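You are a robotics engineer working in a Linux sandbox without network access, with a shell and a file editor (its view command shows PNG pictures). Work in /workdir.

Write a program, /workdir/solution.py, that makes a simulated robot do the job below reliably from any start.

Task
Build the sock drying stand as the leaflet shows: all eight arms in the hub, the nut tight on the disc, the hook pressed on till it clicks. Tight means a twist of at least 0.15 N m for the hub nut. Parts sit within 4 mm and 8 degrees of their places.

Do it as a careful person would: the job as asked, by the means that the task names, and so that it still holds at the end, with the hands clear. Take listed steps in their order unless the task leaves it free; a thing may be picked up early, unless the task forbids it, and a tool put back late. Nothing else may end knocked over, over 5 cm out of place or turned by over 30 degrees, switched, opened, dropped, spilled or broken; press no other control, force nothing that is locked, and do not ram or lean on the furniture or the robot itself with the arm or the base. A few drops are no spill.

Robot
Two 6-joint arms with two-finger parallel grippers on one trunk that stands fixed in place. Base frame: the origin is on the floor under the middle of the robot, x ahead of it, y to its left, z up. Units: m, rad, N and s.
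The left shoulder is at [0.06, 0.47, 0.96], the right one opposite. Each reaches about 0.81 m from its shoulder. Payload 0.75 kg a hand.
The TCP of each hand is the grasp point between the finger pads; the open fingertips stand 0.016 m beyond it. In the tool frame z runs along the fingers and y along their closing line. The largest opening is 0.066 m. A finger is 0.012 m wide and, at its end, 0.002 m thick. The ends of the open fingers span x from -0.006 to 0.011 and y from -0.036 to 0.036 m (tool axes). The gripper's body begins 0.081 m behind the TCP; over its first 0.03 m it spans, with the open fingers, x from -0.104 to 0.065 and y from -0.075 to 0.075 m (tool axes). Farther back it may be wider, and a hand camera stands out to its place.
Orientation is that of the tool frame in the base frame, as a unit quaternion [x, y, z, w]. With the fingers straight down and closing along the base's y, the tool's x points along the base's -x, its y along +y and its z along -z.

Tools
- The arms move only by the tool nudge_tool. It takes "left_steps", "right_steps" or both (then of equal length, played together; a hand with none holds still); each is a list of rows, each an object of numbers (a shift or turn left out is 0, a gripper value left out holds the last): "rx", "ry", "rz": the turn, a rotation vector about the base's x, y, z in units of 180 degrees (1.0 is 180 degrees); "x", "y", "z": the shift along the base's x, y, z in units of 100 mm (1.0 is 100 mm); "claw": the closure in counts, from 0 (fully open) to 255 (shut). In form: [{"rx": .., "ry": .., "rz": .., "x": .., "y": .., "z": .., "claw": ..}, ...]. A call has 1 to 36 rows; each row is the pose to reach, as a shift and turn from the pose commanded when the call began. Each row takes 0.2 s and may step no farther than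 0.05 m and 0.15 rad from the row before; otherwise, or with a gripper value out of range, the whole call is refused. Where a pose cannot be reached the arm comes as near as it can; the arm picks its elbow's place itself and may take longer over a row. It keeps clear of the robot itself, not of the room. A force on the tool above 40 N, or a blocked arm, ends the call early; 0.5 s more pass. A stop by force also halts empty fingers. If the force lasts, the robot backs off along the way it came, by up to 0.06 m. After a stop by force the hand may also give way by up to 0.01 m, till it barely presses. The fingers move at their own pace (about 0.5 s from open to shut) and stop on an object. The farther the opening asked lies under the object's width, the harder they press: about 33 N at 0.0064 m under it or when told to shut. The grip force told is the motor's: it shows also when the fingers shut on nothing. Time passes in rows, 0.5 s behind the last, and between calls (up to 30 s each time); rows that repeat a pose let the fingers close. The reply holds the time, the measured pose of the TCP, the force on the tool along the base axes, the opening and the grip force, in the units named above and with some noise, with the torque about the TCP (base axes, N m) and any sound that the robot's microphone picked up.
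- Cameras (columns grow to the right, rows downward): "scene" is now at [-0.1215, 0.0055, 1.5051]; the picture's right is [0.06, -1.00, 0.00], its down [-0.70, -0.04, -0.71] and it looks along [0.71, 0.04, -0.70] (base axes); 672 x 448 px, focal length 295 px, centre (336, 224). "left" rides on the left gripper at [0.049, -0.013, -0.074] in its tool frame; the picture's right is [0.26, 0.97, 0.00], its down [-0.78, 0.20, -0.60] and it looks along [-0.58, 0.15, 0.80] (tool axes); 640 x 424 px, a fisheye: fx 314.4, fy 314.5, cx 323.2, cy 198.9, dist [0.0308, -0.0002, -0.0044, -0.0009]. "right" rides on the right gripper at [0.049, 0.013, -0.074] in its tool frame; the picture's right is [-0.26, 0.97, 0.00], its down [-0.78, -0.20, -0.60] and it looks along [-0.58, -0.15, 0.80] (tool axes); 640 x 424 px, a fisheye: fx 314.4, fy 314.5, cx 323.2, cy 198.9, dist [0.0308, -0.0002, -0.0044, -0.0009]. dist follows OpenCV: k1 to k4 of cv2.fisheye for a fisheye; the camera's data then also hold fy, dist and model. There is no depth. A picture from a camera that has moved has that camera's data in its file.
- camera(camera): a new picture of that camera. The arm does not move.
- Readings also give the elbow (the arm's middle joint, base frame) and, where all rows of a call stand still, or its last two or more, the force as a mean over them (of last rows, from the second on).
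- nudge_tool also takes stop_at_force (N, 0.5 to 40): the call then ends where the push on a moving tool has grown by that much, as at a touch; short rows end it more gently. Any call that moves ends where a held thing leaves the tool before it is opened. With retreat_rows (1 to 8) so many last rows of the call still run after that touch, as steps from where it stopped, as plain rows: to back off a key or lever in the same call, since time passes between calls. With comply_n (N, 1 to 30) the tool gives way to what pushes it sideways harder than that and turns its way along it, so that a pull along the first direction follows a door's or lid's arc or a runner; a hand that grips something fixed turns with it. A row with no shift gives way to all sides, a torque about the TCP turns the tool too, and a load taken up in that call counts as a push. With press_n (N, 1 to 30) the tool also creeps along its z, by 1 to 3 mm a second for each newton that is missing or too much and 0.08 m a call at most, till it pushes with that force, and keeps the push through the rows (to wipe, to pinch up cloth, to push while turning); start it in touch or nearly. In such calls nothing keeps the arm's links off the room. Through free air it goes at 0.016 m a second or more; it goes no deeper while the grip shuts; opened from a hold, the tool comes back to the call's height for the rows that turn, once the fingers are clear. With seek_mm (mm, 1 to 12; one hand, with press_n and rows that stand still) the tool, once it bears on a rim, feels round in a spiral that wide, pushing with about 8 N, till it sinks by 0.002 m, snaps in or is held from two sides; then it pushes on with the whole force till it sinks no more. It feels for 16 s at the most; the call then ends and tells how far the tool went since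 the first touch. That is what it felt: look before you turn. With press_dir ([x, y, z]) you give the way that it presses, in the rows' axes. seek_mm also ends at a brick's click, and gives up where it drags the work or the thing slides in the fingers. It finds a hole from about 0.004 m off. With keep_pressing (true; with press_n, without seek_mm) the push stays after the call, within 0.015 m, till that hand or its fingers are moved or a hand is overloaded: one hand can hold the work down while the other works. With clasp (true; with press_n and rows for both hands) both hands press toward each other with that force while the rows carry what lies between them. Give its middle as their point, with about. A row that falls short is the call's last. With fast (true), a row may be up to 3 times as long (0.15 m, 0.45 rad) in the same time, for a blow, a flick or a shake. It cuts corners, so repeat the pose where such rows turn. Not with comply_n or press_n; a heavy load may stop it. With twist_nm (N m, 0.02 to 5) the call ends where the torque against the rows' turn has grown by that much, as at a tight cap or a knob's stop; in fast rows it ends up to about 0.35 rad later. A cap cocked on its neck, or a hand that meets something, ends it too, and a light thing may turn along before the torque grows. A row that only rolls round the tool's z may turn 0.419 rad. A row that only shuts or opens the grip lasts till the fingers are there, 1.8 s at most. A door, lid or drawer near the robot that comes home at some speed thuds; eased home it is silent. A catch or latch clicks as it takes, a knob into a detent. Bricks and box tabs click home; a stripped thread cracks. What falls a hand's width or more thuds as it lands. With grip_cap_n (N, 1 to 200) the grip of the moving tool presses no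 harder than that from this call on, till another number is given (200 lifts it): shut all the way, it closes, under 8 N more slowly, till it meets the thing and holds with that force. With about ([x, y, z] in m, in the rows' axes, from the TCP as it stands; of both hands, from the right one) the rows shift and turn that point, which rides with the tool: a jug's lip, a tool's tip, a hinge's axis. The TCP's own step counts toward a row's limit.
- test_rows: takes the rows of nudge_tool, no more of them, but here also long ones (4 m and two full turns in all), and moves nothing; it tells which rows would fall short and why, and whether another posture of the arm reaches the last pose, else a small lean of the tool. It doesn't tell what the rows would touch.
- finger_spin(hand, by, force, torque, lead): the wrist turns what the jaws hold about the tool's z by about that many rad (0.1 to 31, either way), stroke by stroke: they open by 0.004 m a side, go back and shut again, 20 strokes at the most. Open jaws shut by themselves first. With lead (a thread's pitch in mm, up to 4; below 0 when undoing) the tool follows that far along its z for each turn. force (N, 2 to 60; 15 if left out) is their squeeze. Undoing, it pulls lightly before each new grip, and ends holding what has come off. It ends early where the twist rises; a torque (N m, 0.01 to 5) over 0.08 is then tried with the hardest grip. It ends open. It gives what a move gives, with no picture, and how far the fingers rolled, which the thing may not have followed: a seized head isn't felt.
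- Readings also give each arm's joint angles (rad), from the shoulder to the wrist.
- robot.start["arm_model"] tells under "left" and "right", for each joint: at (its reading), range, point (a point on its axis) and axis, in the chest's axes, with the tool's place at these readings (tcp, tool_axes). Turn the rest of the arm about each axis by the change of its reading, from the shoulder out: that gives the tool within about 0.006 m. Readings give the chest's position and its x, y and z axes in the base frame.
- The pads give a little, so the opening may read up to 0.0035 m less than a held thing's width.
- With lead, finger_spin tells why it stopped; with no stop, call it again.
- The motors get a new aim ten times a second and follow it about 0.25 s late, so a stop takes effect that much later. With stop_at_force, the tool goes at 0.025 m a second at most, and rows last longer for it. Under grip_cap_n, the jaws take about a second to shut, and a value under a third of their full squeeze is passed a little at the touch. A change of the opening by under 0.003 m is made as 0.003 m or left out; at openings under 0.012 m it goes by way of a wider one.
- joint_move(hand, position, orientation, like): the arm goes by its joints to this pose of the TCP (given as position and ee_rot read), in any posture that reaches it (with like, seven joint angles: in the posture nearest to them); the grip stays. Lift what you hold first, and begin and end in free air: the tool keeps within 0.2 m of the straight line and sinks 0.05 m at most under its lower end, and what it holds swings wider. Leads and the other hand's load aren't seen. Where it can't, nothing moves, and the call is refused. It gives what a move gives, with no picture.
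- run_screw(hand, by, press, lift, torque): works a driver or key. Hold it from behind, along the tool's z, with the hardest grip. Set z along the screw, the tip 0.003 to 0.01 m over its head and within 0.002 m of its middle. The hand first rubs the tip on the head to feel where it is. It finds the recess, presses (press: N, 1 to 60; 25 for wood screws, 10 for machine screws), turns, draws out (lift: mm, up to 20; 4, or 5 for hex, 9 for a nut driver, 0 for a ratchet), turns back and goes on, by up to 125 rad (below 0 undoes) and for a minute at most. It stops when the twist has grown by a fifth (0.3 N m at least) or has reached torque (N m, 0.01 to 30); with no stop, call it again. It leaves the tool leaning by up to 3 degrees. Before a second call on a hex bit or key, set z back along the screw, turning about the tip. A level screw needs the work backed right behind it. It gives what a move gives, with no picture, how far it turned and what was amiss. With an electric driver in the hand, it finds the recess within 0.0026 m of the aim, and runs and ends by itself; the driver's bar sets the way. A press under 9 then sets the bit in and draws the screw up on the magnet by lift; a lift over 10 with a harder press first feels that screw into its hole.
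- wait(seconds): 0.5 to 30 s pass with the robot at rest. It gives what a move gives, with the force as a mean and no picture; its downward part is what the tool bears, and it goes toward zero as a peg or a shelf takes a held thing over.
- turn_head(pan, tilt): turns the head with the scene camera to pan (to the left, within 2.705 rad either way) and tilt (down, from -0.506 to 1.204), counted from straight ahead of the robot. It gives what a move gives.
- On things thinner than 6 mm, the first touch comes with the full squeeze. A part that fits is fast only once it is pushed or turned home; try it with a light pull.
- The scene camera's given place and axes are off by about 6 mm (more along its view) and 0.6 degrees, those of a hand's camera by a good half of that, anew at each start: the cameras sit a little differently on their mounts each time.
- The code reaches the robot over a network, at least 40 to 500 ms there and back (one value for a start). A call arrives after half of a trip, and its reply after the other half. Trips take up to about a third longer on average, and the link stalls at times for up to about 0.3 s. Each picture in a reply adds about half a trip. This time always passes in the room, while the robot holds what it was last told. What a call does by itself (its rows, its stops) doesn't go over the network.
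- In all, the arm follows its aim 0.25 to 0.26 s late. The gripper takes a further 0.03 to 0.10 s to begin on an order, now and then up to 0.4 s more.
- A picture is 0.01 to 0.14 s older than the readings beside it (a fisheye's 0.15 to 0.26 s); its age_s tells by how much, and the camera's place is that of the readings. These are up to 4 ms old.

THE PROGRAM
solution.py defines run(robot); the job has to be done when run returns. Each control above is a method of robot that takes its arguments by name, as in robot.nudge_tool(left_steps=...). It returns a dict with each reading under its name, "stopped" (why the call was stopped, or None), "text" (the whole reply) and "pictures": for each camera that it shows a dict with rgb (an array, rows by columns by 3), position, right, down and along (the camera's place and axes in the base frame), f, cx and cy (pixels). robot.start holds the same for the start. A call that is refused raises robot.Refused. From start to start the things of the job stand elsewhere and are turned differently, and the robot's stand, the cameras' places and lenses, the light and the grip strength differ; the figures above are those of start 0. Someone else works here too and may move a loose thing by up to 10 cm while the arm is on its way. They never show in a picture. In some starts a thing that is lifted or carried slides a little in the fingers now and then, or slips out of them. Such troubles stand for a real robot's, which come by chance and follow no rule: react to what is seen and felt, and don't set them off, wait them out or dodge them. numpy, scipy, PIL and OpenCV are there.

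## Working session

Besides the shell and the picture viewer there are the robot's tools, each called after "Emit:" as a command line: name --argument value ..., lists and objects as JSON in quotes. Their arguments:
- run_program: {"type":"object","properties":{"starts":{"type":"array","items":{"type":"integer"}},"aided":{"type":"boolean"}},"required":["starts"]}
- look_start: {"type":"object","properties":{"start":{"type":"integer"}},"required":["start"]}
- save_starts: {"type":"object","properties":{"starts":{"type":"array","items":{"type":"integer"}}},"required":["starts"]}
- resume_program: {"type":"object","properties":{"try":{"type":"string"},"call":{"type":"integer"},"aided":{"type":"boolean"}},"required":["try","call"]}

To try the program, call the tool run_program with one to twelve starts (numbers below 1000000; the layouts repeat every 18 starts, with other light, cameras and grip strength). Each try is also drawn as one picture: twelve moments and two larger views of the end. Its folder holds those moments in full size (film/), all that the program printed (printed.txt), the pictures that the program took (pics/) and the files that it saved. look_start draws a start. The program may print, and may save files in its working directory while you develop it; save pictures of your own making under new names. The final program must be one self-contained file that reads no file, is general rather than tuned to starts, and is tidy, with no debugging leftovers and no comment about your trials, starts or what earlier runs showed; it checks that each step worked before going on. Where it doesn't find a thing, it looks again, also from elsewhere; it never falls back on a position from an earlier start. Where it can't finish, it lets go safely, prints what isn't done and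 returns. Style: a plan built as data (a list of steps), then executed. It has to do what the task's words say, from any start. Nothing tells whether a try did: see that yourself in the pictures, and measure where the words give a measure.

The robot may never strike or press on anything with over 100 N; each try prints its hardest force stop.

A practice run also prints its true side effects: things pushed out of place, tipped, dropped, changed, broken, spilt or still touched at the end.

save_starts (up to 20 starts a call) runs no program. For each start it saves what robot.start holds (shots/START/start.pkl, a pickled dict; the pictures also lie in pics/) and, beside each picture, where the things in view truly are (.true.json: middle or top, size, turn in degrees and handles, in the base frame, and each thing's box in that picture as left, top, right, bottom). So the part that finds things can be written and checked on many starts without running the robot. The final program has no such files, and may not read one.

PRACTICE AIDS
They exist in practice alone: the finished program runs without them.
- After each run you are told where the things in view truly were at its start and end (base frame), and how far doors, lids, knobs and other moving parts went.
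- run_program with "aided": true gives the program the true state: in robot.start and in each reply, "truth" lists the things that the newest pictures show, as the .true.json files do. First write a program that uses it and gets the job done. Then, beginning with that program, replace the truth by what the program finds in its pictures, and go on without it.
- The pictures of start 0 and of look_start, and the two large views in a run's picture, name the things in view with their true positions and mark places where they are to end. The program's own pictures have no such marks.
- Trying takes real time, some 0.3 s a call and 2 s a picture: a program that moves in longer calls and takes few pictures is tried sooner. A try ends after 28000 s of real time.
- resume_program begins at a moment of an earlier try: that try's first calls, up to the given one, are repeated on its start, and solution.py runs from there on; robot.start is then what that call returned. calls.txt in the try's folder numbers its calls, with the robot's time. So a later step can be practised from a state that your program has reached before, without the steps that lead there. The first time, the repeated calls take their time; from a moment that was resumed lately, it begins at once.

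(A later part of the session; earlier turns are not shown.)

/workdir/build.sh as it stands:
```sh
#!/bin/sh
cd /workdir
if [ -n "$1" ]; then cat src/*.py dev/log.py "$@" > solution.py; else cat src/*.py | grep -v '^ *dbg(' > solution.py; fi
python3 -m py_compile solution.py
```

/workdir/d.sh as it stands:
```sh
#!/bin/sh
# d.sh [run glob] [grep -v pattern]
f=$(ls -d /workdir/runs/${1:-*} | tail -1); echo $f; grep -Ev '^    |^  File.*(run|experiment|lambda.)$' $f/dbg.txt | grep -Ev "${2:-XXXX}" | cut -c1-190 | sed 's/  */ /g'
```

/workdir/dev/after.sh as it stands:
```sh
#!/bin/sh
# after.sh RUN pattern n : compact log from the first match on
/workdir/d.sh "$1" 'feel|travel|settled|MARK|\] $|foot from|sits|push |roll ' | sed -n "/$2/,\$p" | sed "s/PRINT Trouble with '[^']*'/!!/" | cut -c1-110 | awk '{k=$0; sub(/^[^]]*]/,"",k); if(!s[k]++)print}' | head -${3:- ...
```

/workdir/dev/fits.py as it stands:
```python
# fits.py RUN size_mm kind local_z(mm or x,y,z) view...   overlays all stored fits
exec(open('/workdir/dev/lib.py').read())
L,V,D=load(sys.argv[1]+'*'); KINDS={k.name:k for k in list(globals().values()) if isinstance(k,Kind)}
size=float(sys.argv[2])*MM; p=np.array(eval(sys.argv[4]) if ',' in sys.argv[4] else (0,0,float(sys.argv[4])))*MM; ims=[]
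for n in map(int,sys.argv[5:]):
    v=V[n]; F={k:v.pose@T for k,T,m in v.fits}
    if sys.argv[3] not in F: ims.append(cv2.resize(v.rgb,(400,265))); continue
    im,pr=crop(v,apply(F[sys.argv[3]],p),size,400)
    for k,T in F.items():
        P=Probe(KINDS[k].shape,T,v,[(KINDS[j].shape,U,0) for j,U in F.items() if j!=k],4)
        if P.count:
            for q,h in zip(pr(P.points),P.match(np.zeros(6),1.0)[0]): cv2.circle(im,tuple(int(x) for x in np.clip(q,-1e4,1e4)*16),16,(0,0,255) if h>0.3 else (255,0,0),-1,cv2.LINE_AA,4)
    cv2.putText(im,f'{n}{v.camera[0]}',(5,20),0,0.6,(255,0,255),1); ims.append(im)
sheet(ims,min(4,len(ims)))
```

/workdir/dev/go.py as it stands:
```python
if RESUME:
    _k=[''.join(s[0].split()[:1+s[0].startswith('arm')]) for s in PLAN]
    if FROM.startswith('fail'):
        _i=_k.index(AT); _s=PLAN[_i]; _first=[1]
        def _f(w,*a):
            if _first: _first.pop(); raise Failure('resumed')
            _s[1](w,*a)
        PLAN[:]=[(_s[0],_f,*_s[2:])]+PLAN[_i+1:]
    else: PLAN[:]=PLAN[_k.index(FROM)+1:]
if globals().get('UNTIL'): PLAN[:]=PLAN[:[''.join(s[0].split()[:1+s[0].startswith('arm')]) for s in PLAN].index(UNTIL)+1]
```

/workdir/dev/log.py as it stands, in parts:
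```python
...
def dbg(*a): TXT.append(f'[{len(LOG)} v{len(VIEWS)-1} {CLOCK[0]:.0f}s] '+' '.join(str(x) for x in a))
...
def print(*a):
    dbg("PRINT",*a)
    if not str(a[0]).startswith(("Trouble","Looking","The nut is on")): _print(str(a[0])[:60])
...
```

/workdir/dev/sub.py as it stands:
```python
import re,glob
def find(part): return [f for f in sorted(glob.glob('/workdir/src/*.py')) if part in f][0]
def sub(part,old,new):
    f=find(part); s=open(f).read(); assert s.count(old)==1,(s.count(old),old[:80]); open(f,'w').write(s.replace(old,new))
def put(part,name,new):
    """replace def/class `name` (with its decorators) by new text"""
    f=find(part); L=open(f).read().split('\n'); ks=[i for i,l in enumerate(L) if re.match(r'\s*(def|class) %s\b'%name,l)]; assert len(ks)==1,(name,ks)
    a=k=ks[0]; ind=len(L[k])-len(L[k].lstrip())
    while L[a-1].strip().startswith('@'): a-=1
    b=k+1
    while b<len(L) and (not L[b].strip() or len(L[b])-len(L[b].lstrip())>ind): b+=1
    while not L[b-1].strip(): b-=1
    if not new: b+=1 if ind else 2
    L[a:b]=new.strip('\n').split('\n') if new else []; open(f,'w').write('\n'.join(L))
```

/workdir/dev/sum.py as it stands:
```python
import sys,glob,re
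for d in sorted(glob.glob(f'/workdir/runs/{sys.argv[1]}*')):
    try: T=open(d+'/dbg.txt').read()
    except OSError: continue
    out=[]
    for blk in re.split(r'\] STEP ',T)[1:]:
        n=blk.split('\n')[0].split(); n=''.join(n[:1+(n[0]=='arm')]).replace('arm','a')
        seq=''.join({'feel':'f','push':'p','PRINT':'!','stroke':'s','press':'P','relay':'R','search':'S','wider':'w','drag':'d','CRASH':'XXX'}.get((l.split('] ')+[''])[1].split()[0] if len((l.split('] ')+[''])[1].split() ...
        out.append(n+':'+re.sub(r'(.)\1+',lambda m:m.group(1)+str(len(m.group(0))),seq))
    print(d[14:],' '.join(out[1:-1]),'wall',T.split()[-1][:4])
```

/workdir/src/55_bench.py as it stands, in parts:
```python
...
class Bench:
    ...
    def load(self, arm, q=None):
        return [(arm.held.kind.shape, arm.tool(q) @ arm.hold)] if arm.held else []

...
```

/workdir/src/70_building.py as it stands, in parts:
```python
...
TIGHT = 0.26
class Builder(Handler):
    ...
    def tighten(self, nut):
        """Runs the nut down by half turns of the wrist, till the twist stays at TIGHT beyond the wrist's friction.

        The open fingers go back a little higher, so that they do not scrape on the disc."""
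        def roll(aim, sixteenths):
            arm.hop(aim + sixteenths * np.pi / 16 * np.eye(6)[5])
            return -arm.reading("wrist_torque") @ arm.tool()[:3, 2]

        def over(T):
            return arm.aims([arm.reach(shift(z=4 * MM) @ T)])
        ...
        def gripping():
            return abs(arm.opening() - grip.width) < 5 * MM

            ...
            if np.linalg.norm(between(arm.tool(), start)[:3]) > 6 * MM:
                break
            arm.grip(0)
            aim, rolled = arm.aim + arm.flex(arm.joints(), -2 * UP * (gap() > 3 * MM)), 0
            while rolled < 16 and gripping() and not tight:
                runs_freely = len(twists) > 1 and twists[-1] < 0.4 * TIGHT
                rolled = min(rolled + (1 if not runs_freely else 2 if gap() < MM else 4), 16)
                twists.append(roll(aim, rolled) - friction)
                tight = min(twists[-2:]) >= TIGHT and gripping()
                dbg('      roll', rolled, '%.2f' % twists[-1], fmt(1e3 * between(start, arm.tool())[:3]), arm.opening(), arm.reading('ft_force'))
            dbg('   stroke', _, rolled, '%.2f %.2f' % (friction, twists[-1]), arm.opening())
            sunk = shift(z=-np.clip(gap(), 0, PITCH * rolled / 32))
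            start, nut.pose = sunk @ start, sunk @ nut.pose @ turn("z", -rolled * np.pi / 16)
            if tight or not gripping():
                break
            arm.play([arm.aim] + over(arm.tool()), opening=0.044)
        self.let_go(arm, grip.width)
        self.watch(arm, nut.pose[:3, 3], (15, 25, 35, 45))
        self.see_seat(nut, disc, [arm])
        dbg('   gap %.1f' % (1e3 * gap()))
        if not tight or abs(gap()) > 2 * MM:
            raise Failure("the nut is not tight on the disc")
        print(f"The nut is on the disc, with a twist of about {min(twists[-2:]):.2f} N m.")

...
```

```bash
cd /workdir && ./build.sh dev/go.py
```

```text
(no output)
```

Emit:
run_program --starts '[61,62,63,64,65,66,67]' --aided false

```text
start 61: the program ran to its end; ended at 1096 s after 723 calls; force stops 0; side effects: none; picture: runs/039_start61/film.png
truly, at the start (base frame, m): sock stand foot middle [0.359, 0.138, 0.781], turned -25.0 degrees; square pole middle [0.54, -0.213, 0.834], turned -85.0 degrees; sock stand hub middle [0.546, -0.106, 0.807], turned -34.0 degrees; peg arm middle [0.236, 0.462, 0.795], turned -108.0 degrees; peg arm middle [0.27, 0.45, 0.795], turned -108.0 degrees; peg arm middle [0.304, 0.439, 0.795], turned -108.0 degrees; peg arm middle [0.338, 0.428, 0.795], turned -108.0 degrees; peg arm middle [0.372, 0.416, 0.795], turned -108.0 degrees; peg arm middle [0.406, 0.405, 0.795], turned -108.0 degrees; peg arm middle [0.441, 0.394, 0.795], turned -108.0 degrees; peg arm middle [0.475, 0.382, 0.795], turned -108.0 degrees; locking disc middle [0.432, -0.243, 0.764], turned -21.0 degrees; hub nut middle [0.248, -0.184, 0.765], turned -63.0 degrees; sock stand hook middle [0.34, -0.23, 0.765], turned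 -135.0 degrees; arm board middle [0.354, 0.418, 0.782], turned -108.0 degrees; hub board middle [0.446, -0.176, 0.765], turned -85.0 degrees
truly, at the end (base frame, m): sock stand foot middle [0.329, 0.098, 0.781], turned -32.0 degrees; square pole middle [0.329, 0.098, 0.842], turned -122.0 degrees; sock stand hub middle [0.329, 0.098, 0.927], turned 58.0 degrees; peg arm middle [0.311, 0.177, 0.923], turned 103.0 degrees; peg arm middle [0.409, 0.116, 0.923], turned 12.0 degrees; peg arm middle [0.25, 0.081, 0.923], turned -168.0 degrees; peg arm middle [0.346, 0.018, 0.923], turned -78.0 degrees; peg arm middle [0.398, 0.054, 0.923], turned -33.0 degrees; peg arm middle [0.285, 0.029, 0.923], turned -124.0 degrees; peg arm middle [0.26, 0.141, 0.923], turned 147.0 degrees; peg arm middle [0.374, 0.166, 0.923], turned 57.0 degrees; locking disc middle [0.329, 0.098, 0.96], turned -122.0 degrees; hub nut middle [0.329, 0.098, 0.979], turned -175.0 degrees; sock stand hook middle [0.329, 0.098, 1.015], turned 114.0 degrees; arm board middle [0.35, 0.418, 0.782], turned -108.0 degrees
The arm has slipped.
The stand is built.

start 62: the program ran to its end; ended at 1048 s after 709 calls; force stops 0; side effects: none; picture: runs/039_start62/film.png
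truly, at the start (base frame, m): sock stand foot middle [0.477, -0.001, 0.782], turned 12.0 degrees; square pole middle [0.594, -0.331, 0.834], turned -91.0 degrees; sock stand hub middle [0.606, -0.226, 0.808], turned -43.0 degrees; peg arm middle [0.376, 0.337, 0.795], turned -89.0 degrees; peg arm middle [0.412, 0.337, 0.795], turned -89.0 degrees; peg arm middle [0.448, 0.338, 0.795], turned -89.0 degrees; peg arm middle [0.484, 0.338, 0.795], turned -89.0 degrees; peg arm middle [0.52, 0.339, 0.795], turned -89.0 degrees; peg arm middle [0.556, 0.339, 0.795], turned -89.0 degrees; peg arm middle [0.592, 0.34, 0.795], turned -89.0 degrees; peg arm middle [0.628, 0.34, 0.795], turned -89.0 degrees; locking disc middle [0.358, -0.246, 0.761], turned 30.0 degrees; hub nut middle [0.536, -0.297, 0.774], turned 83.0 degrees; sock stand hook middle [0.48, -0.265, 0.766], turned -47.0 degrees; arm board middle [0.502, 0.334, 0.782], turned -89.0 degrees; hub board middle [0.505, -0.285, 0.765], turned -91.0 degrees
truly, at the end (base frame, m): sock stand foot middle [0.386, 0.057, 0.782], turned 1.0 degrees; square pole middle [0.386, 0.057, 0.842], turned -89.0 degrees; sock stand hub middle [0.386, 0.057, 0.928], turned 1.0 degrees; peg arm middle [0.386, 0.138, 0.923], turned 90.0 degrees; peg arm middle [0.304, 0.056, 0.923], turned -180.0 degrees; peg arm middle [0.386, -0.025, 0.923], turned -90.0 degrees; peg arm middle [0.467, 0.057, 0.923], turned 0.0 degrees; peg arm middle [0.328, 0.114, 0.923], turned 135.0 degrees; peg arm middle [0.444, 0.114, 0.923], turned 45.0 degrees; peg arm middle [0.329, -0.001, 0.923], turned -135.0 degrees; peg arm middle [0.443, -0.001, 0.923], turned -45.0 degrees; locking disc middle [0.386, 0.057, 0.96], turned -90.0 degrees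; hub nut middle [0.386, 0.057, 0.98], turned 157.0 degrees; sock stand hook middle [0.385, 0.057, 1.015], turned -172.0 degrees
The hub has slipped.
The stand is built.

start 63: the program ran to its end; ended at 1138 s after 718 calls; force stops 0; side effects: none; picture: runs/039_start63/film.png
truly, at the start (base frame, m): sock stand foot middle [0.465, 0.025, 0.775], turned 145.0 degrees; square pole middle [0.606, -0.349, 0.828], turned -85.0 degrees; sock stand hub middle [0.484, -0.258, 0.801], turned -107.0 degrees; peg arm middle [0.303, 0.291, 0.789], turned -86.0 degrees; peg arm middle [0.339, 0.294, 0.789], turned -86.0 degrees; peg arm middle [0.374, 0.296, 0.789], turned -86.0 degrees; peg arm middle [0.41, 0.299, 0.789], turned -86.0 degrees; peg arm middle [0.446, 0.302, 0.789], turned -86.0 degrees; peg arm middle [0.482, 0.304, 0.789], turned -86.0 degrees; peg arm middle [0.518, 0.307, 0.789], turned -86.0 degrees; peg arm middle [0.554, 0.309, 0.789], turned -86.0 degrees; locking disc middle [0.355, -0.366, 0.75], turned 121.0 degrees; hub nut middle [0.654, -0.327, 0.76], turned -80.0 degrees; sock stand hook middle [0.587, -0.256, 0.759], turned -24.0 degrees; arm board middle [0.429, 0.296, 0.776], turned -86.0 degrees; hub board middle [0.512, -0.312, 0.759], turned -85.0 degrees
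truly, at the end (base frame, m): sock stand foot middle [0.345, 0.038, 0.775], turned 137.0 degrees; square pole middle [0.345, 0.038, 0.836], turned -133.0 degrees; sock stand hub middle [0.346, 0.038, 0.921], turned -43.0 degrees; peg arm middle [0.403, 0.096, 0.917], turned 44.0 degrees; peg arm middle [0.287, 0.095, 0.917], turned 135.0 degrees; peg arm middle [0.403, -0.019, 0.917], turned -46.0 degrees; peg arm middle [0.288, -0.019, 0.917], turned -135.0 degrees; peg arm middle [0.346, -0.043, 0.917], turned -90.0 degrees; peg arm middle [0.264, 0.037, 0.917], turned -180.0 degrees; peg arm middle [0.427, 0.038, 0.917], turned 0.0 degrees; peg arm middle [0.345, 0.12, 0.917], turned 90.0 degrees; locking disc middle [0.345, 0.039, 0.954], turned 15.0 degrees; hub nut middle [0.346, 0.038, 0.973], turned -84.0 degrees; sock stand hook middle [0.345, 0.038, 1.009], turned -152.0 degrees
The stand is built.

start 64: the program ran to its end; ended at 1461 s after 752 calls; force stops 0; side effects: none; picture: runs/039_start64/film.png
truly, at the start (base frame, m): sock stand foot middle [0.476, 0.064, 0.766], turned -173.0 degrees; square pole middle [0.538, -0.276, 0.819], turned -79.0 degrees; sock stand hub middle [0.354, -0.228, 0.793], turned 24.0 degrees; peg arm middle [0.299, 0.333, 0.78], turned -95.0 degrees; peg arm middle [0.335, 0.33, 0.78], turned -95.0 degrees; peg arm middle [0.37, 0.326, 0.78], turned -95.0 degrees; peg arm middle [0.406, 0.323, 0.78], turned -95.0 degrees; peg arm middle [0.442, 0.32, 0.78], turned -95.0 degrees; peg arm middle [0.478, 0.317, 0.78], turned -95.0 degrees; peg arm middle [0.514, 0.314, 0.78], turned -95.0 degrees; peg arm middle [0.55, 0.311, 0.78], turned -95.0 degrees; locking disc middle [0.447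, -0.25, 0.749], turned -31.0 degrees; hub nut middle [0.339, -0.379, 0.75], turned 87.0 degrees; sock stand hook middle [0.598, -0.249, 0.743], turned -94.0 degrees; arm board middle [0.424, 0.318, 0.767], turned -95.0 degrees; hub board middle [0.442, -0.249, 0.75], turned -79.0 degrees
truly, at the end (base frame, m): sock stand foot middle [0.39, 0.053, 0.766], turned 177.0 degrees; square pole middle [0.39, 0.054, 0.827], turned -93.0 degrees; sock stand hub middle [0.39, 0.054, 0.913], turned 177.0 degrees; peg arm middle [0.309, 0.059, 0.908], turned 176.0 degrees; peg arm middle [0.451, 0.108, 0.908], turned 42.0 degrees; peg arm middle [0.336, 0.114, 0.908], turned 132.0 degrees; peg arm middle [0.329, 0.0, 0.908], turned -139.0 degrees; peg arm middle [0.442, -0.009, 0.908], turned -51.0 degrees; peg arm middle [0.383, -0.027, 0.908], turned -96.0 degrees; peg arm middle [0.471, 0.046, 0.908], turned -6.0 degrees; peg arm middle [0.395, 0.134, 0.908], turned 87.0 degrees; locking disc middle [0.391, 0.054, 0.945], turned -123.0 degrees; hub nut middle [0.39, 0.054, 0.964], turned -65.0 degrees; sock stand hook middle [0.39, 0.054, 1.0], turned 115.0 degrees; arm board middle [0.423, 0.318, 0.767], turned -95.0 degrees
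The stand is built.

start 65: the program ran to its end; ended at 1347 s after 745 calls; force stops 0; side effects: none; picture: runs/039_start65/film.png
truly, at the start (base frame, m): sock stand foot middle [0.486, 0.056, 0.769], turned 100.0 degrees; square pole middle [0.511, -0.359, 0.821], turned -88.0 degrees; sock stand hub middle [0.3, -0.486, 0.767], turned 165.0 degrees; peg arm middle [0.323, 0.284, 0.782], turned -81.0 degrees; peg arm middle [0.359, 0.29, 0.782], turned -81.0 degrees; peg arm middle [0.394, 0.295, 0.782], turned -81.0 degrees; peg arm middle [0.43, 0.301, 0.782], turned -81.0 degrees; peg arm middle [0.465, 0.307, 0.782], turned -81.0 degrees; peg arm middle [0.501, 0.313, 0.782], turned -81.0 degrees; peg arm middle [0.536, 0.319, 0.782], turned -81.0 degrees; peg arm middle [0.572, 0.325, 0.782], turned -81.0 degrees; locking disc middle [0.413, -0.279, 0.751], turned 35.0 degrees; hub nut middle [0.595, -0.289, 0.753], turned -44.0 degrees; sock stand hook middle [0.294, -0.29, 0.753], turned 3.0 degrees; arm board middle [0.448, 0.3, 0.769], turned -81.0 degrees; hub board middle [0.419, -0.317, 0.752], turned -88.0 degrees
truly, at the end (base frame, m): sock stand foot middle [0.35, 0.042, 0.769], turned 103.0 degrees; square pole middle [0.35, 0.042, 0.829], turned -77.0 degrees; sock stand hub middle [0.35, 0.042, 0.915], turned -78.0 degrees; peg arm middle [0.271, 0.027, 0.91], turned -169.0 degrees; peg arm middle [0.335, 0.122, 0.91], turned 101.0 degrees; peg arm middle [0.366, -0.037, 0.91], turned -79.0 degrees; peg arm middle [0.43, 0.059, 0.91], turned 11.0 degrees; peg arm middle [0.305, -0.025, 0.91], turned -125.0 degrees; peg arm middle [0.282, 0.087, 0.91], turned 146.0 degrees; peg arm middle [0.418, -0.002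, 0.91], turned -34.0 degrees; peg arm middle [0.396, 0.11, 0.91], turned 55.0 degrees; locking disc middle [0.35, 0.043, 0.947], turned -63.0 degrees; hub nut middle [0.35, 0.042, 0.966], turned -41.0 degrees; sock stand hook middle [0.35, 0.042, 1.002], turned -167.0 degrees
The stand is built.

start 66: the program ran to its end; ended at 1095 s after 665 calls; force stops 0; side effects: none; picture: runs/039_start66/film.png
truly, at the start (base frame, m): sock stand foot middle [0.366, 0.004, 0.784], turned 27.0 degrees; square pole middle [0.517, -0.328, 0.836], turned -81.0 degrees; sock stand hub middle [0.438, -0.251, 0.81], turned 55.0 degrees; peg arm middle [0.257, 0.255, 0.797], turned -91.0 degrees; peg arm middle [0.293, 0.255, 0.797], turned -91.0 degrees; peg arm middle [0.329, 0.254, 0.797], turned -91.0 degrees; peg arm middle [0.365, 0.254, 0.797], turned -91.0 degrees; peg arm middle [0.401, 0.253, 0.797], turned -91.0 degrees; peg arm middle [0.437, 0.253, 0.797], turned -91.0 degrees; peg arm middle [0.473, 0.252, 0.797], turned -91.0 degrees; peg arm middle [0.509, 0.252, 0.797], turned -91.0 degrees; locking disc middle [0.545, -0.213, 0.764], turned 27.0 degrees; hub nut middle [0.29, -0.344, 0.769], turned 141.0 degrees; sock stand hook middle [0.296, -0.419, 0.76], turned 20.0 degrees; hub board middle [0.421, -0.299, 0.767], turned -81.0 degrees; arm board middle [0.383, 0.249, 0.784], turned -91.0 degrees
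truly, at the end (base frame, m): sock stand foot middle [0.284, 0.006, 0.784], turned 43.0 degrees; square pole middle [0.284, 0.006, 0.844], turned -47.0 degrees; sock stand hub middle [0.284, 0.006, 0.93], turned -47.0 degrees; peg arm middle [0.346, 0.059, 0.925], turned 40.0 degrees; peg arm middle [0.23, 0.067, 0.925], turned 131.0 degrees; peg arm middle [0.338, -0.055, 0.925], turned -49.0 degrees; peg arm middle [0.223, -0.048, 0.925], turned -139.0 degrees; peg arm middle [0.278, -0.075, 0.925], turned -95.0 degrees; peg arm middle [0.203, 0.011, 0.925], turned 176.0 degrees; peg arm middle [0.365, 0.0, 0.925], turned -5.0 degrees; peg arm middle [0.29, 0.087, 0.925], turned 86.0 degrees; locking disc middle [0.285, 0.005, 0.962], turned 81.0 degrees; hub nut middle [0.284, 0.006, 0.981], turned -9.0 degrees; sock stand hook middle [0.284, 0.006, 1.017], turned -155.0 degrees
The stand is built.

start 67: the program ran to its end; ended at 1009 s after 660 calls; force stops 0; side effects: none; picture: runs/039_start67/film.png
truly, at the start (base frame, m): sock stand foot middle [0.452, -0.077, 0.774], turned -137.0 degrees; square pole middle [0.563, -0.436, 0.826], turned -104.0 degrees; sock stand hub middle [0.305, -0.457, 0.792], turned -108.0 degrees; peg arm middle [0.331, 0.2, 0.787], turned -92.0 degrees; peg arm middle [0.367, 0.199, 0.787], turned -92.0 degrees; peg arm middle [0.403, 0.198, 0.787], turned -92.0 degrees; peg arm middle [0.439, 0.197, 0.787], turned -92.0 degrees; peg arm middle [0.475, 0.196, 0.787], turned -92.0 degrees; peg arm middle [0.511, 0.195, 0.787], turned -92.0 degrees; peg arm middle [0.547, 0.194, 0.787], turned -92.0 degrees; peg arm middle [0.583, 0.193, 0.787], turned -92.0 degrees; locking disc middle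 [0.369, -0.334, 0.756], turned 87.0 degrees; hub nut middle [0.497, -0.32, 0.766], turned -170.0 degrees; sock stand hook middle [0.394, -0.424, 0.757], turned -60.0 degrees; arm board middle [0.457, 0.192, 0.774], turned -92.0 degrees; hub board middle [0.486, -0.371, 0.757], turned -104.0 degrees
truly, at the end (base frame, m): sock stand foot middle [0.333, 0.025, 0.774], turned -120.0 degrees; square pole middle [0.333, 0.025, 0.834], turned -30.0 degrees; sock stand hub middle [0.333, 0.025, 0.92], turned 150.0 degrees; peg arm middle [0.314, 0.104, 0.915], turned 104.0 degrees; peg arm middle [0.254, 0.006, 0.915], turned -167.0 degrees; peg arm middle [0.353, -0.054, 0.915], turned -77.0 degrees; peg arm middle [0.412, 0.046, 0.915], turned 14.0 degrees; peg arm middle [0.263, 0.066, 0.915], turned 149.0 degrees; peg arm middle [0.375, 0.095, 0.915], turned 59.0 degrees; peg arm middle [0.291, -0.045, 0.915], turned -122.0 degrees; peg arm middle [0.404, -0.016, 0.915], turned -31.0 degrees; locking disc middle [0.333, 0.025, 0.952], turned -68.0 degrees; hub nut middle [0.333, 0.025, 0.971], turned 47.0 degrees; sock stand hook middle [0.333, 0.025, 1.007], turned -139.0 degrees
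The stand is built.
```

```bash
cd /workdir && python3 dev/sum.py 039; grep -E "Trouble|twist of|pop|crack" runs/039*/dbg.txt | cut -c10-150
```

```text
039_start61 place:d2 pole:f6p3 hub:f9p7 order: a1:wf3p a2:f2p a3:f5p2 a4:wf3p2 a5:f7p2 a6:wf7p2 a7:!2wf16p a8:f5p2 disc:f5p nut:f2ps13! hook:w2f4p2P8 wall 1526
039_start62 place:d3 pole:f5p3 hub:!2Sf2p2 order: a1:w2f3p2 a2:f7p2 a3:f4p2 a4:f3p2 a5:f2p2 a6:f5p2 a7:f5p2 a8:wf3p2 disc:f4p nut:w2f2ps13! hook:wf3p2P7 wall 1429
039_start63 place:d3 pole:f14p6 hub:wf4p4 order: a1:f2p2w a2:f3p2w a3:f3p a4:f8p2 a5:f10p3 a6:wf2p2 a7:f2p2 a8:f5p2 disc:f4p2 nut:S5f2s13w! hook:f3pP7 wall 1503
039_start64 place:d3 pole:w2f2p4 hub:f4p4 order: a1:f3p a2:f5p2 a3:f3p a4:wf2p a5:f21!f5p2 a6:f2p2 a7:f3p a8:f18!f6p2 disc:f3p nut:f13s13w! hook:f2pP6 wall 1822
039_start65 place:d4 pole:f9p5 hub:f2p3 order: a1:wf2pw a2:f3p2 a3:f3pw a4:f2p a5:f3p2 a6:f3p2w a7:wf3p a8:f3p disc:f2p2 nut:f23!f3ps12!w!s! hook:f4pP6 wall 1759
039_start66 place:d2 pole:w!wSf3p4 hub:f2p5 order: a1:f4p2 a2:f3p a3:f2p a4:f2p a5:wf2p2 a6:f2p2 a7:f7p a8:f2p2 disc:f3p nut:f2ps13! hook:f5pP7 wall 1508
039_start67 place:d5 pole:fp4 hub:f2p3 order: a1:f2pw a2:f2p a3:f2p2 a4:f4p2 a5:wf4p2w a6:f2p a7:f2p2 a8:f4p2 disc:f12p3 nut:f2s13w! hook:f2pP7 wall 1366
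start61/dbg.txt:[371 v92 572s] PRINT Trouble with 'arm 7 into the hub': stopped in row 9 (left hand): the held thing left the tool; the comma
start61/dbg.txt:[665 v127 1003s] PRINT The nut is on the disc, with a twist of about 0.29 N m.
start62/dbg.txt:[131 v41 213s] PRINT Trouble with 'hub onto the pole': stopped in row 1 (right hand): the held thing left the tool; the comma
start62/dbg.txt:[654 v127 958s] PRINT The nut is on the disc, with a twist of about 0.30 N m.
start63/dbg.txt:[667 v138 1048s] PRINT The nut is on the disc, with a twist of about 0.29 N m.
start64/dbg.txt:[324 v82 648s] PRINT Trouble with 'arm 5 into the hub': the arm does not find its way in.
start64/dbg.txt:[449 v107 878s] PRINT Trouble with 'arm 8 into the hub': the arm does not find its way in.
start64/dbg.txt:[704 v131 1352s] PRINT The nut is on the disc, with a twist of about 0.42 N m.
start65/dbg.txt:[468 v119 882s] PRINT Trouble with 'nut tight on the disc': the nut does not find its way in.
start65/dbg.txt:[641 v127 1170s] PRINT Trouble with 'nut tight on the disc': stopped (left hand): the held thing left the tool; the commanded
start65/dbg.txt:[664 v128 1202s] PRINT Trouble with 'nut tight on the disc': stopped (left hand): the held thing left the tool; the commanded
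start65/dbg.txt:[690 v130 1240s] PRINT The nut is on the disc, with a twist of about 0.33 N m.
start66/dbg.txt:[83 v33 154s] PRINT Trouble with 'pole into the foot': the pole is not where it was.
start66/dbg.txt:[611 v127 1001s] PRINT The nut is on the disc, with a twist of about 0.34 N m.
start67/dbg.txt:[607 v125 918s] PRINT The nut is on the disc, with a twist of about 0.28 N m.
```

View /workdir/runs/039_start65/film.png

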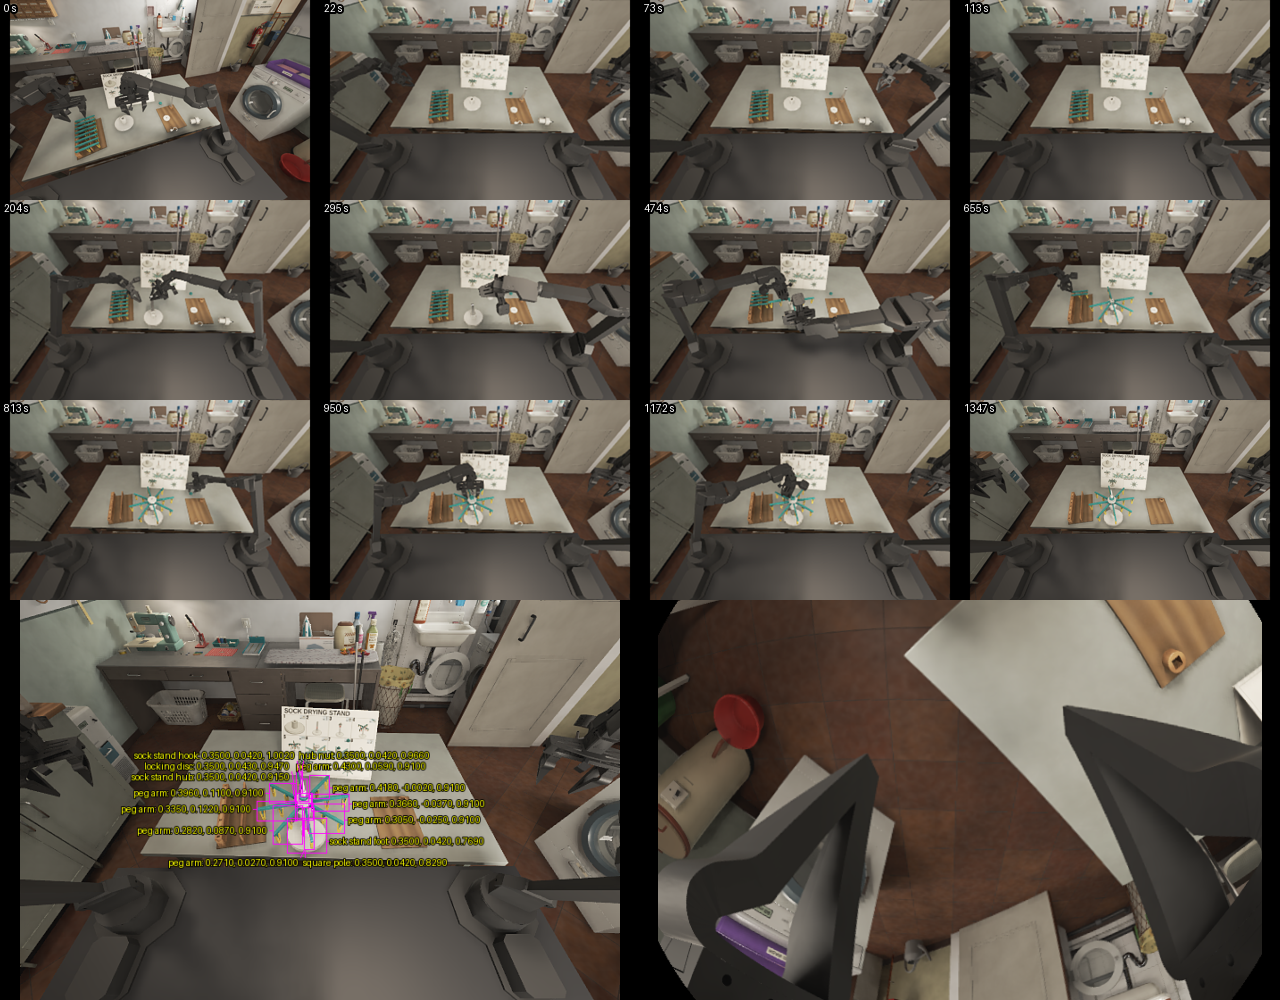

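```bash
cd /workdir && awk -F'[[ ]' '$2>=625 && $2<=690' runs/039_start65/dbg.txt | grep -v -E "^\[[0-9]+ v[0-9]+ [0-9]+s\] $|MARK" | cut -c1-140; python3 - <<'E'
import pickle
L=pickle.load(open('/workdir/runs/039_start65/log.pkl','rb'))['log']
for k in list(range(634,643))+list(range(657,666)):
    c=L[k]; r=c['r']; print(k+1,c['name'],r.get('left_position'),r.get('left_gripper_width'),r.get('left_grip_force'),r.get('left_wrist_torque'))
E
```

```text
[625 v127 1146s]       roll 14 0.09  -1.0   1.1  -0.9 0.029 [ 0.7 -2.  -0.5]
[626 v127 1147s]       roll 16 0.08  -0.6   0.9  -0.8 0.029 [ 5.3 -9.1 -0.2]
[626 v127 1147s]    stroke 11 16 0.09 0.08 0.029
[630 v127 1155s]       settled 2   0.4   0.6  -0.1  -6.4 -11.1  -6.2 | trim -2 0 5 3 1 3
[632 v127 1158s]       roll 2 0.11  -0.4  -0.7   0.1 0.029 [-2.3  4.5  0.4]
[633 v127 1159s]       roll 3 0.17  -0.4  -0.7  -0.0 0.029 [-2.6  3.5  0.8]
[634 v127 1160s]       roll 4 0.17  -0.4  -0.5  -0.1 0.029 [-1.5  0.6  0.8]
[635 v127 1161s]       roll 5 0.21  -0.4  -0.4  -0.1 0.029 [-4.3  6.5  0. ]
[636 v127 1163s]       roll 6 0.20  -0.3  -0.1  -0.2 0.029 [-3.4  2.9  1.1]
[637 v127 1164s]       roll 7 0.41  -0.3   0.5  -0.3 0.0293 [-6.8 10.3  0. ]
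[638 v127 1165s]       roll 8 0.20   0.7   1.1  -0.6 0.029 [ 0.1 -1.3  5.7]
[639 v127 1166s]       roll 9 0.35   2.1   3.0  -0.5 0.0288 [-5.   7.8  2.6]
[640 v127 1168s]       roll 10 0.14   4.3   5.0  -0.4 0.026 [-5.6  9.5  2. ]
[641 v127 1170s]    TEXT ['stopped (left hand): the held thing left the tool; the commanded pose is now the measured one']
[641 v127 1170s] PRINT Trouble with 'nut tight on the disc': stopped (left hand): the held thing left the tool; the commanded pose is now th
[644 v127 1174s]    sits  -0.2   0.2  -7.0  23.4 -16.3 2609.2
[644 v127 1174s]    sits  -0.2   0.2  -7.0  23.4 -16.3 2609.2
[644 v127 1174s] grasp nut left lean 2 x up 0.01 skew 0 cost 0.0
[644 v127 1174s]    travel left [0, 9, 1] -0.98 0.58 0.86 0.00 1.67 -1.22 room 18 22 1
[646 v128 1179s]    wider m 0.47 s 69   0.3   0.0  -0.3   4.0  -5.1 -142.5
[646 v128 1179s]    refit nut m 0.44 s 65   0.3   0.1  -0.4   3.2  -3.8 -106.6 
[649 v128 1183s]       settled 1   0.5  -0.3  -0.6   2.1  -3.6  -0.2 | trim -1 -4 -1 -2 2 1
[651 v128 1186s]       settled 0  -0.1   0.6  -0.0   0.9  -0.1   3.0 | trim -1 -5 1 -1 1 -2
[658 v128 1194s]       settled 3   0.2  -0.1  -0.5  -0.9   2.2   2.1 | trim 0 -4 2 1 -2 1
[660 v128 1197s]       roll 1 0.43  -0.1   0.1  -0.3 0.0293 [  5.7 -11.2   0.4]
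[661 v128 1198s]       roll 2 0.14  -2.7   0.5  -0.4 0.0293 [ 0.9 -2.1  0. ]
[662 v128 1200s]       roll 3 0.36  -3.7   1.5  -0.5 0.0288 [-1.6  0.2  0.8]
[663 v128 1201s]       roll 4 0.07  -3.2   1.7   0.5 0.026 [-0.1 -0.8  0.8]
[664 v128 1202s]    TEXT ['stopped (left hand): the held thing left the tool; the commanded pose is now the measured one']
[664 v128 1202s] PRINT Trouble with 'nut tight on the disc': stopped (left hand): the held thing left the tool; the commanded pose is now th
[667 v128 1207s]    sits  -0.3   0.5  -7.4  26.6 -20.5 2502.5
[667 v128 1207s]    sits  -0.3   0.5  -7.4  26.6 -20.5 2502.5
[667 v128 1207s] grasp nut left lean 2 x up 0.04 skew 0 cost 0.0
[667 v128 1207s]    travel left [0, 8, 1] -0.98 0.58 0.86 0.00 1.67 -1.90 room 23 21 1
[669 v129 1212s]    refit nut m 0.49 s 72   1.1   1.0  -0.1   2.4  -4.5 -54.2 
[671 v129 1215s]       settled 0   1.1   0.8   1.5  -4.1  -3.4  -2.5 | trim 2 -5 4 0 -4 5
[674 v129 1218s]       settled 1  -0.7   0.5  -0.8   4.3  -2.5  -3.2 | trim 0 -6 3 1 -4 1
[682 v129 1228s]       settled 3   0.8  -0.2   1.3   3.0   2.8   0.7 | trim 1 -6 -4 1 1 0
[684 v129 1231s]       roll 1 0.17  -0.4   0.1  -1.3 0.0297 [ 5.5 -8.2  0.2]
[685 v129 1232s]       roll 2 0.43   0.1   0.5  -1.3 0.0293 [ 3.9 -6.3  0.6]
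[686 v129 1234s]       roll 3 0.33  -2.1  -0.4  -1.2 0.0297 [ 3.1 -5.9 -0.5]
[686 v129 1234s]    stroke 0 3 0.09 0.33 0.0297
[688 v129 1236s]    travel left [0, 2, 9, 1] -1.48 0.48 1.44 1.07 1.46 -1.95 room 27 30 1
[690 v130 1240s]    refit disc m 0.55 s 41   0.1   1.2  -1.0   1.0  -1.0   0.1 
[690 v130 1240s]    refit nut m 0.59 s 54  -0.3   0.3  -0.3  -4.0  12.1  -2.2 
[690 v130 1240s]    gap 0.2
[690 v130 1240s] PRINT The nut is on the disc, with a twist of about 0.33 N m.
[690 v130 1240s] STEP hook pressed on till it clicks
[690 v130 1240s] fetch hook (0.5453359052781731, 1, 25, [0, 12])
[690 v130 1240s] grasp hook right lean 60 x up -0.87 skew 0 cost 0.0
[690 v130 1240s]    travel left [0, 2, 1] 0.51 -0.38 1.82 0.00 1.70 -0.01 room 30 30 1
635 joint_move [0.3503, 0.0417, 0.9722] 0.029 28.6 [-0.11, 0.04, 0.3]
636 joint_move [0.3504, 0.0419, 0.9721] 0.029 29.1 [-0.09, 0.29, 0.29]
637 joint_move [0.3504, 0.0426, 0.9721] 0.0293 29.0 [-0.1, -0.07, 0.5]
638 joint_move [0.3515, 0.0432, 0.9717] 0.029 28.3 [0.07, 0.14, 0.29]
639 joint_move [0.3528, 0.045, 0.9719] 0.0288 28.1 [-0.13, -0.11, 0.44]
640 joint_move [0.355, 0.0471, 0.972] 0.026 27.1 [-0.04, -0.05, 0.23]
641 joint_move [0.359, 0.0493, 0.9721] 0.0 21.3 [-0.04, 0.07, -0.08]
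642 joint_move [0.3593, 0.0496, 0.972] 0.0 21.9 [-0.02, 0.03, -0.04]
643 nudge_tool [0.3638, 0.0539, 0.9716] 0.0105 1.4 [-0.11, -0.02, 0.02]
658 joint_move [0.3508, 0.0422, 0.9725] 0.048 0.1 [-0.01, 0.04, 0.09]
659 nudge_tool [0.3513, 0.0425, 0.9718] 0.029 29.0 [0.13, -0.06, 0.11]
660 joint_move [0.3509, 0.0422, 0.9717] 0.0293 29.4 [0.07, 0.06, 0.55]
661 joint_move [0.3483, 0.0426, 0.9716] 0.0293 28.7 [-0.03, 0.08, 0.26]
662 joint_move [0.3473, 0.0437, 0.9715] 0.0288 28.9 [0.05, -0.08, 0.48]
663 joint_move [0.3478, 0.0438, 0.9726] 0.026 29.0 [0.03, -0.04, 0.19]
664 joint_move [0.3442, 0.0422, 0.9737] 0.0 22.6 [-0.07, -0.09, -0.08]
665 joint_move [0.3439, 0.0426, 0.9736] 0.0 22.5 [-0.09, -0.09, 0.09]
666 nudge_tool [0.3392, 0.0416, 0.9736] 0.01 0.0 [-0.03, 0.01, 0.0]
```

```bash
cd /workdir && python3 - <<'E'
import glob,re
for p in sorted(glob.glob('runs/03[2-9]*/dbg.txt')):
    T=open(p).read(); T=T[:T.index('   gap')] if '   gap' in T else ''
    seq=[(m[1] or '|') for m in re.finditer(r'roll \d+ (\S+)|stroke',T)]
    if len(seq)>20: print(p[5:16],'early max',max(float(x) for x in seq[:-16] if x!='|'),' '.join(x.replace('0.','.') for x in seq[-16:]))
E
```

```text
032_start22 early max 0.06 .01 -.02 -.02 .08 | .03 .03 .02 .07 | .13 .14 .20 .30 .38 |
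032_start31 early max 0.09 | .02 .03 .05 .03 | .04 .13 .06 .07 .10 | .20 .25 .35 |
032_start34 early max 0.06 | .07 .01 -.00 .02 | .00 .04 -.00 .11 | .19 .23 .30 .41 |
032_start36 early max 0.1 -.03 .05 .01 | .05 .03 .07 .13 | .12 .15 .18 .23 .27 .54 |
032_start37 early max 0.07 | .01 .04 .03 .04 | .05 .06 .06 .08 | .15 .23 .28 .33 |
032_start45 early max 0.08 | .03 .04 .02 .01 | .06 .04 .05 .08 | .19 .22 .31 .39 |
032_start49 early max 0.06 -.00 .01 .00 -.00 | .01 -.00 .01 .03 | .15 .13 .21 .28 .37 |
033_start38 early max 0.05 .02 -.01 | -.00 .05 -.04 .03 | .01 .02 .02 .06 | -.01 .54 |
033_start39 early max 0.09 .01 .05 .03 | .07 .06 .05 .08 | .15 .23 .20 .32 .28 .41 |
033_start41 early max 0.09 .02 | .04 .06 .05 .04 | .12 .09 .07 .07 .15 | .10 .52 |
033_start43 early max 0.06 | .02 .06 .00 .00 | .01 .04 .05 .04 | .20 .21 .24 .34 |
033_start44 early max 0.09 | .00 -.01 .05 -.01 | .05 .03 .04 .07 | .25 .25 .18 .62 |
033_start47 early max 0.1 | .08 .04 .05 .03 | .09 .09 .08 .09 | .20 .19 .29 .35 |
035_start39 early max 0.07 | .06 .06 .01 .06 .04 .03 .06 .05 | .13 .17 .22 .27 .33 |
035_start42 early max 0.11 .04 | .05 .06 .11 .12 .12 .14 .20 | .14 .19 .18 .28 .65 |
035_start46 early max 0.09 .08 .08 .08 .07 .05 .04 .03 .08 | .13 .14 .17 .21 .66 .45 |
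035_start48 early max 0.09 | .07 .09 .07 .07 .08 .09 .08 .10 | .18 .18 .22 .28 .37 |
035_start51 early max 0.11 .06 .10 .10 .12 .08 .05 .11 .08 .14 | .17 .18 .19 .27 .31 |
035_start53 early max 0.09 | .06 .03 .05 .05 .09 .10 .08 .10 | .15 .22 .24 .28 .37 |
038_start54 early max 0.06 .04 .04 .06 .02 .05 .06 .06 .05 | .15 .16 .21 .23 .31 .39 |
038_start55 early max 0.08 .03 | .04 .04 .06 .02 .07 .06 .04 .10 | .12 .23 .64 .45 |
038_start56 early max 0.09 .04 .03 .06 .04 .06 .07 .06 .13 | .13 .14 .17 .25 .68 .53 |
038_start57 early max 0.09 | .08 .06 .08 .07 .04 .03 .08 .08 | .16 .16 .24 .30 .38 |
038_start58 early max 0.06 .00 -.00 | .01 -.01 .01 .03 .01 .02 .04 .08 | .10 .46 .36 |
038_start59 early max 0.06 .05 .06 .03 .08 .04 .08 .12 | .13 .14 .17 .23 .22 .31 .55 |
038_start60 early max 0.13 .04 .06 .08 .11 .16 .08 .13 | .19 .14 .17 .30 .20 .33 .39 |
039_start61 early max 0.07 .04 .03 .01 | .02 .02 .01 .05 .03 .06 .03 .08 | .53 .29 |
039_start62 early max 0.11 .07 .11 .09 .05 .10 .12 .11 .10 .10 .12 | .17 .20 .30 .50 |
039_start63 early max 0.05 .01 .01 .05 .03 .01 .03 .06 .08 | .12 .19 .17 .25 .29 .39 |
039_start64 early max 0.06 | .00 .04 .06 .04 .04 .02 .03 .09 | .14 .19 .23 .46 .42 |
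039_start65 early max 0.11 .17 .17 .21 .20 .41 .20 .35 .14 .43 .14 .36 .07 .17 .43 .33 |
039_start66 early max 0.07 .08 .04 .04 .05 .05 .04 .06 .10 | .17 .15 .22 .26 .34 .39 |
039_start67 early max 0.1 .11 .08 .08 .06 .06 .03 .04 .09 | .14 .18 .16 .23 .28 .38 |
```

```bash
cd /workdir && python3 - <<'E'
exec(open('dev/sub.py').read())
sub('70_','tight = min(twists[-2:]) >= TIGHT and gripping()','tight = sorted(twists[-3:])[-2] >= TIGHT and gripping()')
sub('70_','{min(twists[-2:]):.2f}','{twists[-1]:.2f}')
sub('70_','till the twist stays at TIGHT beyond','till the twist twice reaches TIGHT beyond')
E
dev/after.sh 039_start66 'STEP pole' 22 | cut -c1-110; grep -E 'search nut|refit nut' runs/039_start63/dbg.txt | head -8 | cut -c1-100;  python3 dev/fits.py 039_start66 120 pole 100 33 37
```

```text
[81 v32 147s] STEP pole into the foot
[81 v32 147s] fetch pole (0.1891112401126389, 1, 9, [0, 3])
[81 v32 147s] grasp pole right lean 30 x up 0.50 skew 0 cost 0.0
[83 v33 154s] wider m 0.31 s 36 0.3 -0.7 -0.9 -2.2 -2.9 3.8
[83 v33 154s] refit pole m 0.30 s 35 0.4 -0.3 -0.7 -0.2 -3.5 10.4 
[83 v33 154s] !!: the pole is not where it was.
[89 v36 164s] refit pole m 0.49 s 173 -0.0 -0.4 0.8 4.1 1.5 3.0 
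[89 v36 164s] refit pole m 0.22 s 88 0.2 -0.4 -0.6 58.2 209.6 3.3 
[89 v36 164s] refit pole m 0.23 s 89 0.2 -0.3 -0.7 -130.3 -48.9 -9.2 
[89 v36 164s] wider m 0.37 s 135 0.0 -0.7 -7.8 41.4 -223.7 4.3
[89 v36 164s] refit pole m 0.37 s 135 0.0 -0.7 -7.8 41.4 -223.7 4.3 
[89 v36 164s] refit pole m 0.24 s 87 -0.8 -3.8 -0.7 138.8 48.0 -47.4 
[89 v36 164s] refit pole m 0.49 s 173 -0.1 -0.1 0.1 1.5 -0.2 1.9 
[89 v36 164s] search pole m 0.50 s 174 517.4 -332.9 760.0 0.50
[89 v36 164s] fetch pole (0.1891013959192686, 1, 84, [0, 0])
[91 v37 172s] refit pole m 0.32 s 36 0.5 -0.5 -1.1 -1.7 -2.5 5.9 
[96 v37 178s] shut 0.0149 32.3 -0.7 -0.1 -1.3 1.9 2.5 1.3
[101 v39 189s] slide 0.69 0.68 0.48 0.46 0.44 0.46 0.36
[101 v39 189s] refit pole m 0.68 s 129 -0.0 0.5 0.8 2.4 -2.7 -4.6 
[101 v39 189s] refit foot m 0.50 s 153 0.6 -1.2 -0.1 -4.8 -1.9 -0.3 
[108 v42 202s] slide 0.65 0.61 0.61 0.58 0.56 0.56 0.55
[108 v42 202s] refit pole m 0.65 s 213 -0.4 0.4 0.1 2.8 3.0 -2.3 
[68 v30 91s]    search nut m 0.00 s 0 False 0.00
[466 v116 742s]    search nut m 0.00 s 0 False 0.00
[472 v119 756s]    search nut m 0.00 s 0 False 0.00
[479 v122 771s]    search nut m 0.00 s 0 False 0.00
[485 v125 782s]    search nut m 0.00 s 0 False 0.00
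[492 v128 801s]    search nut m 0.41 s 56 653.2 -326.5 747.2 0.41
[494 v129 808s]    refit nut m 0.46 s 59   1.0   0.4   0.3   3.3   2.6   1.4 
[504 v131 828s]    refit nut m 0.44 s 99  -0.2   0.2   0.2 -14.7   4.2  -0.3 
```

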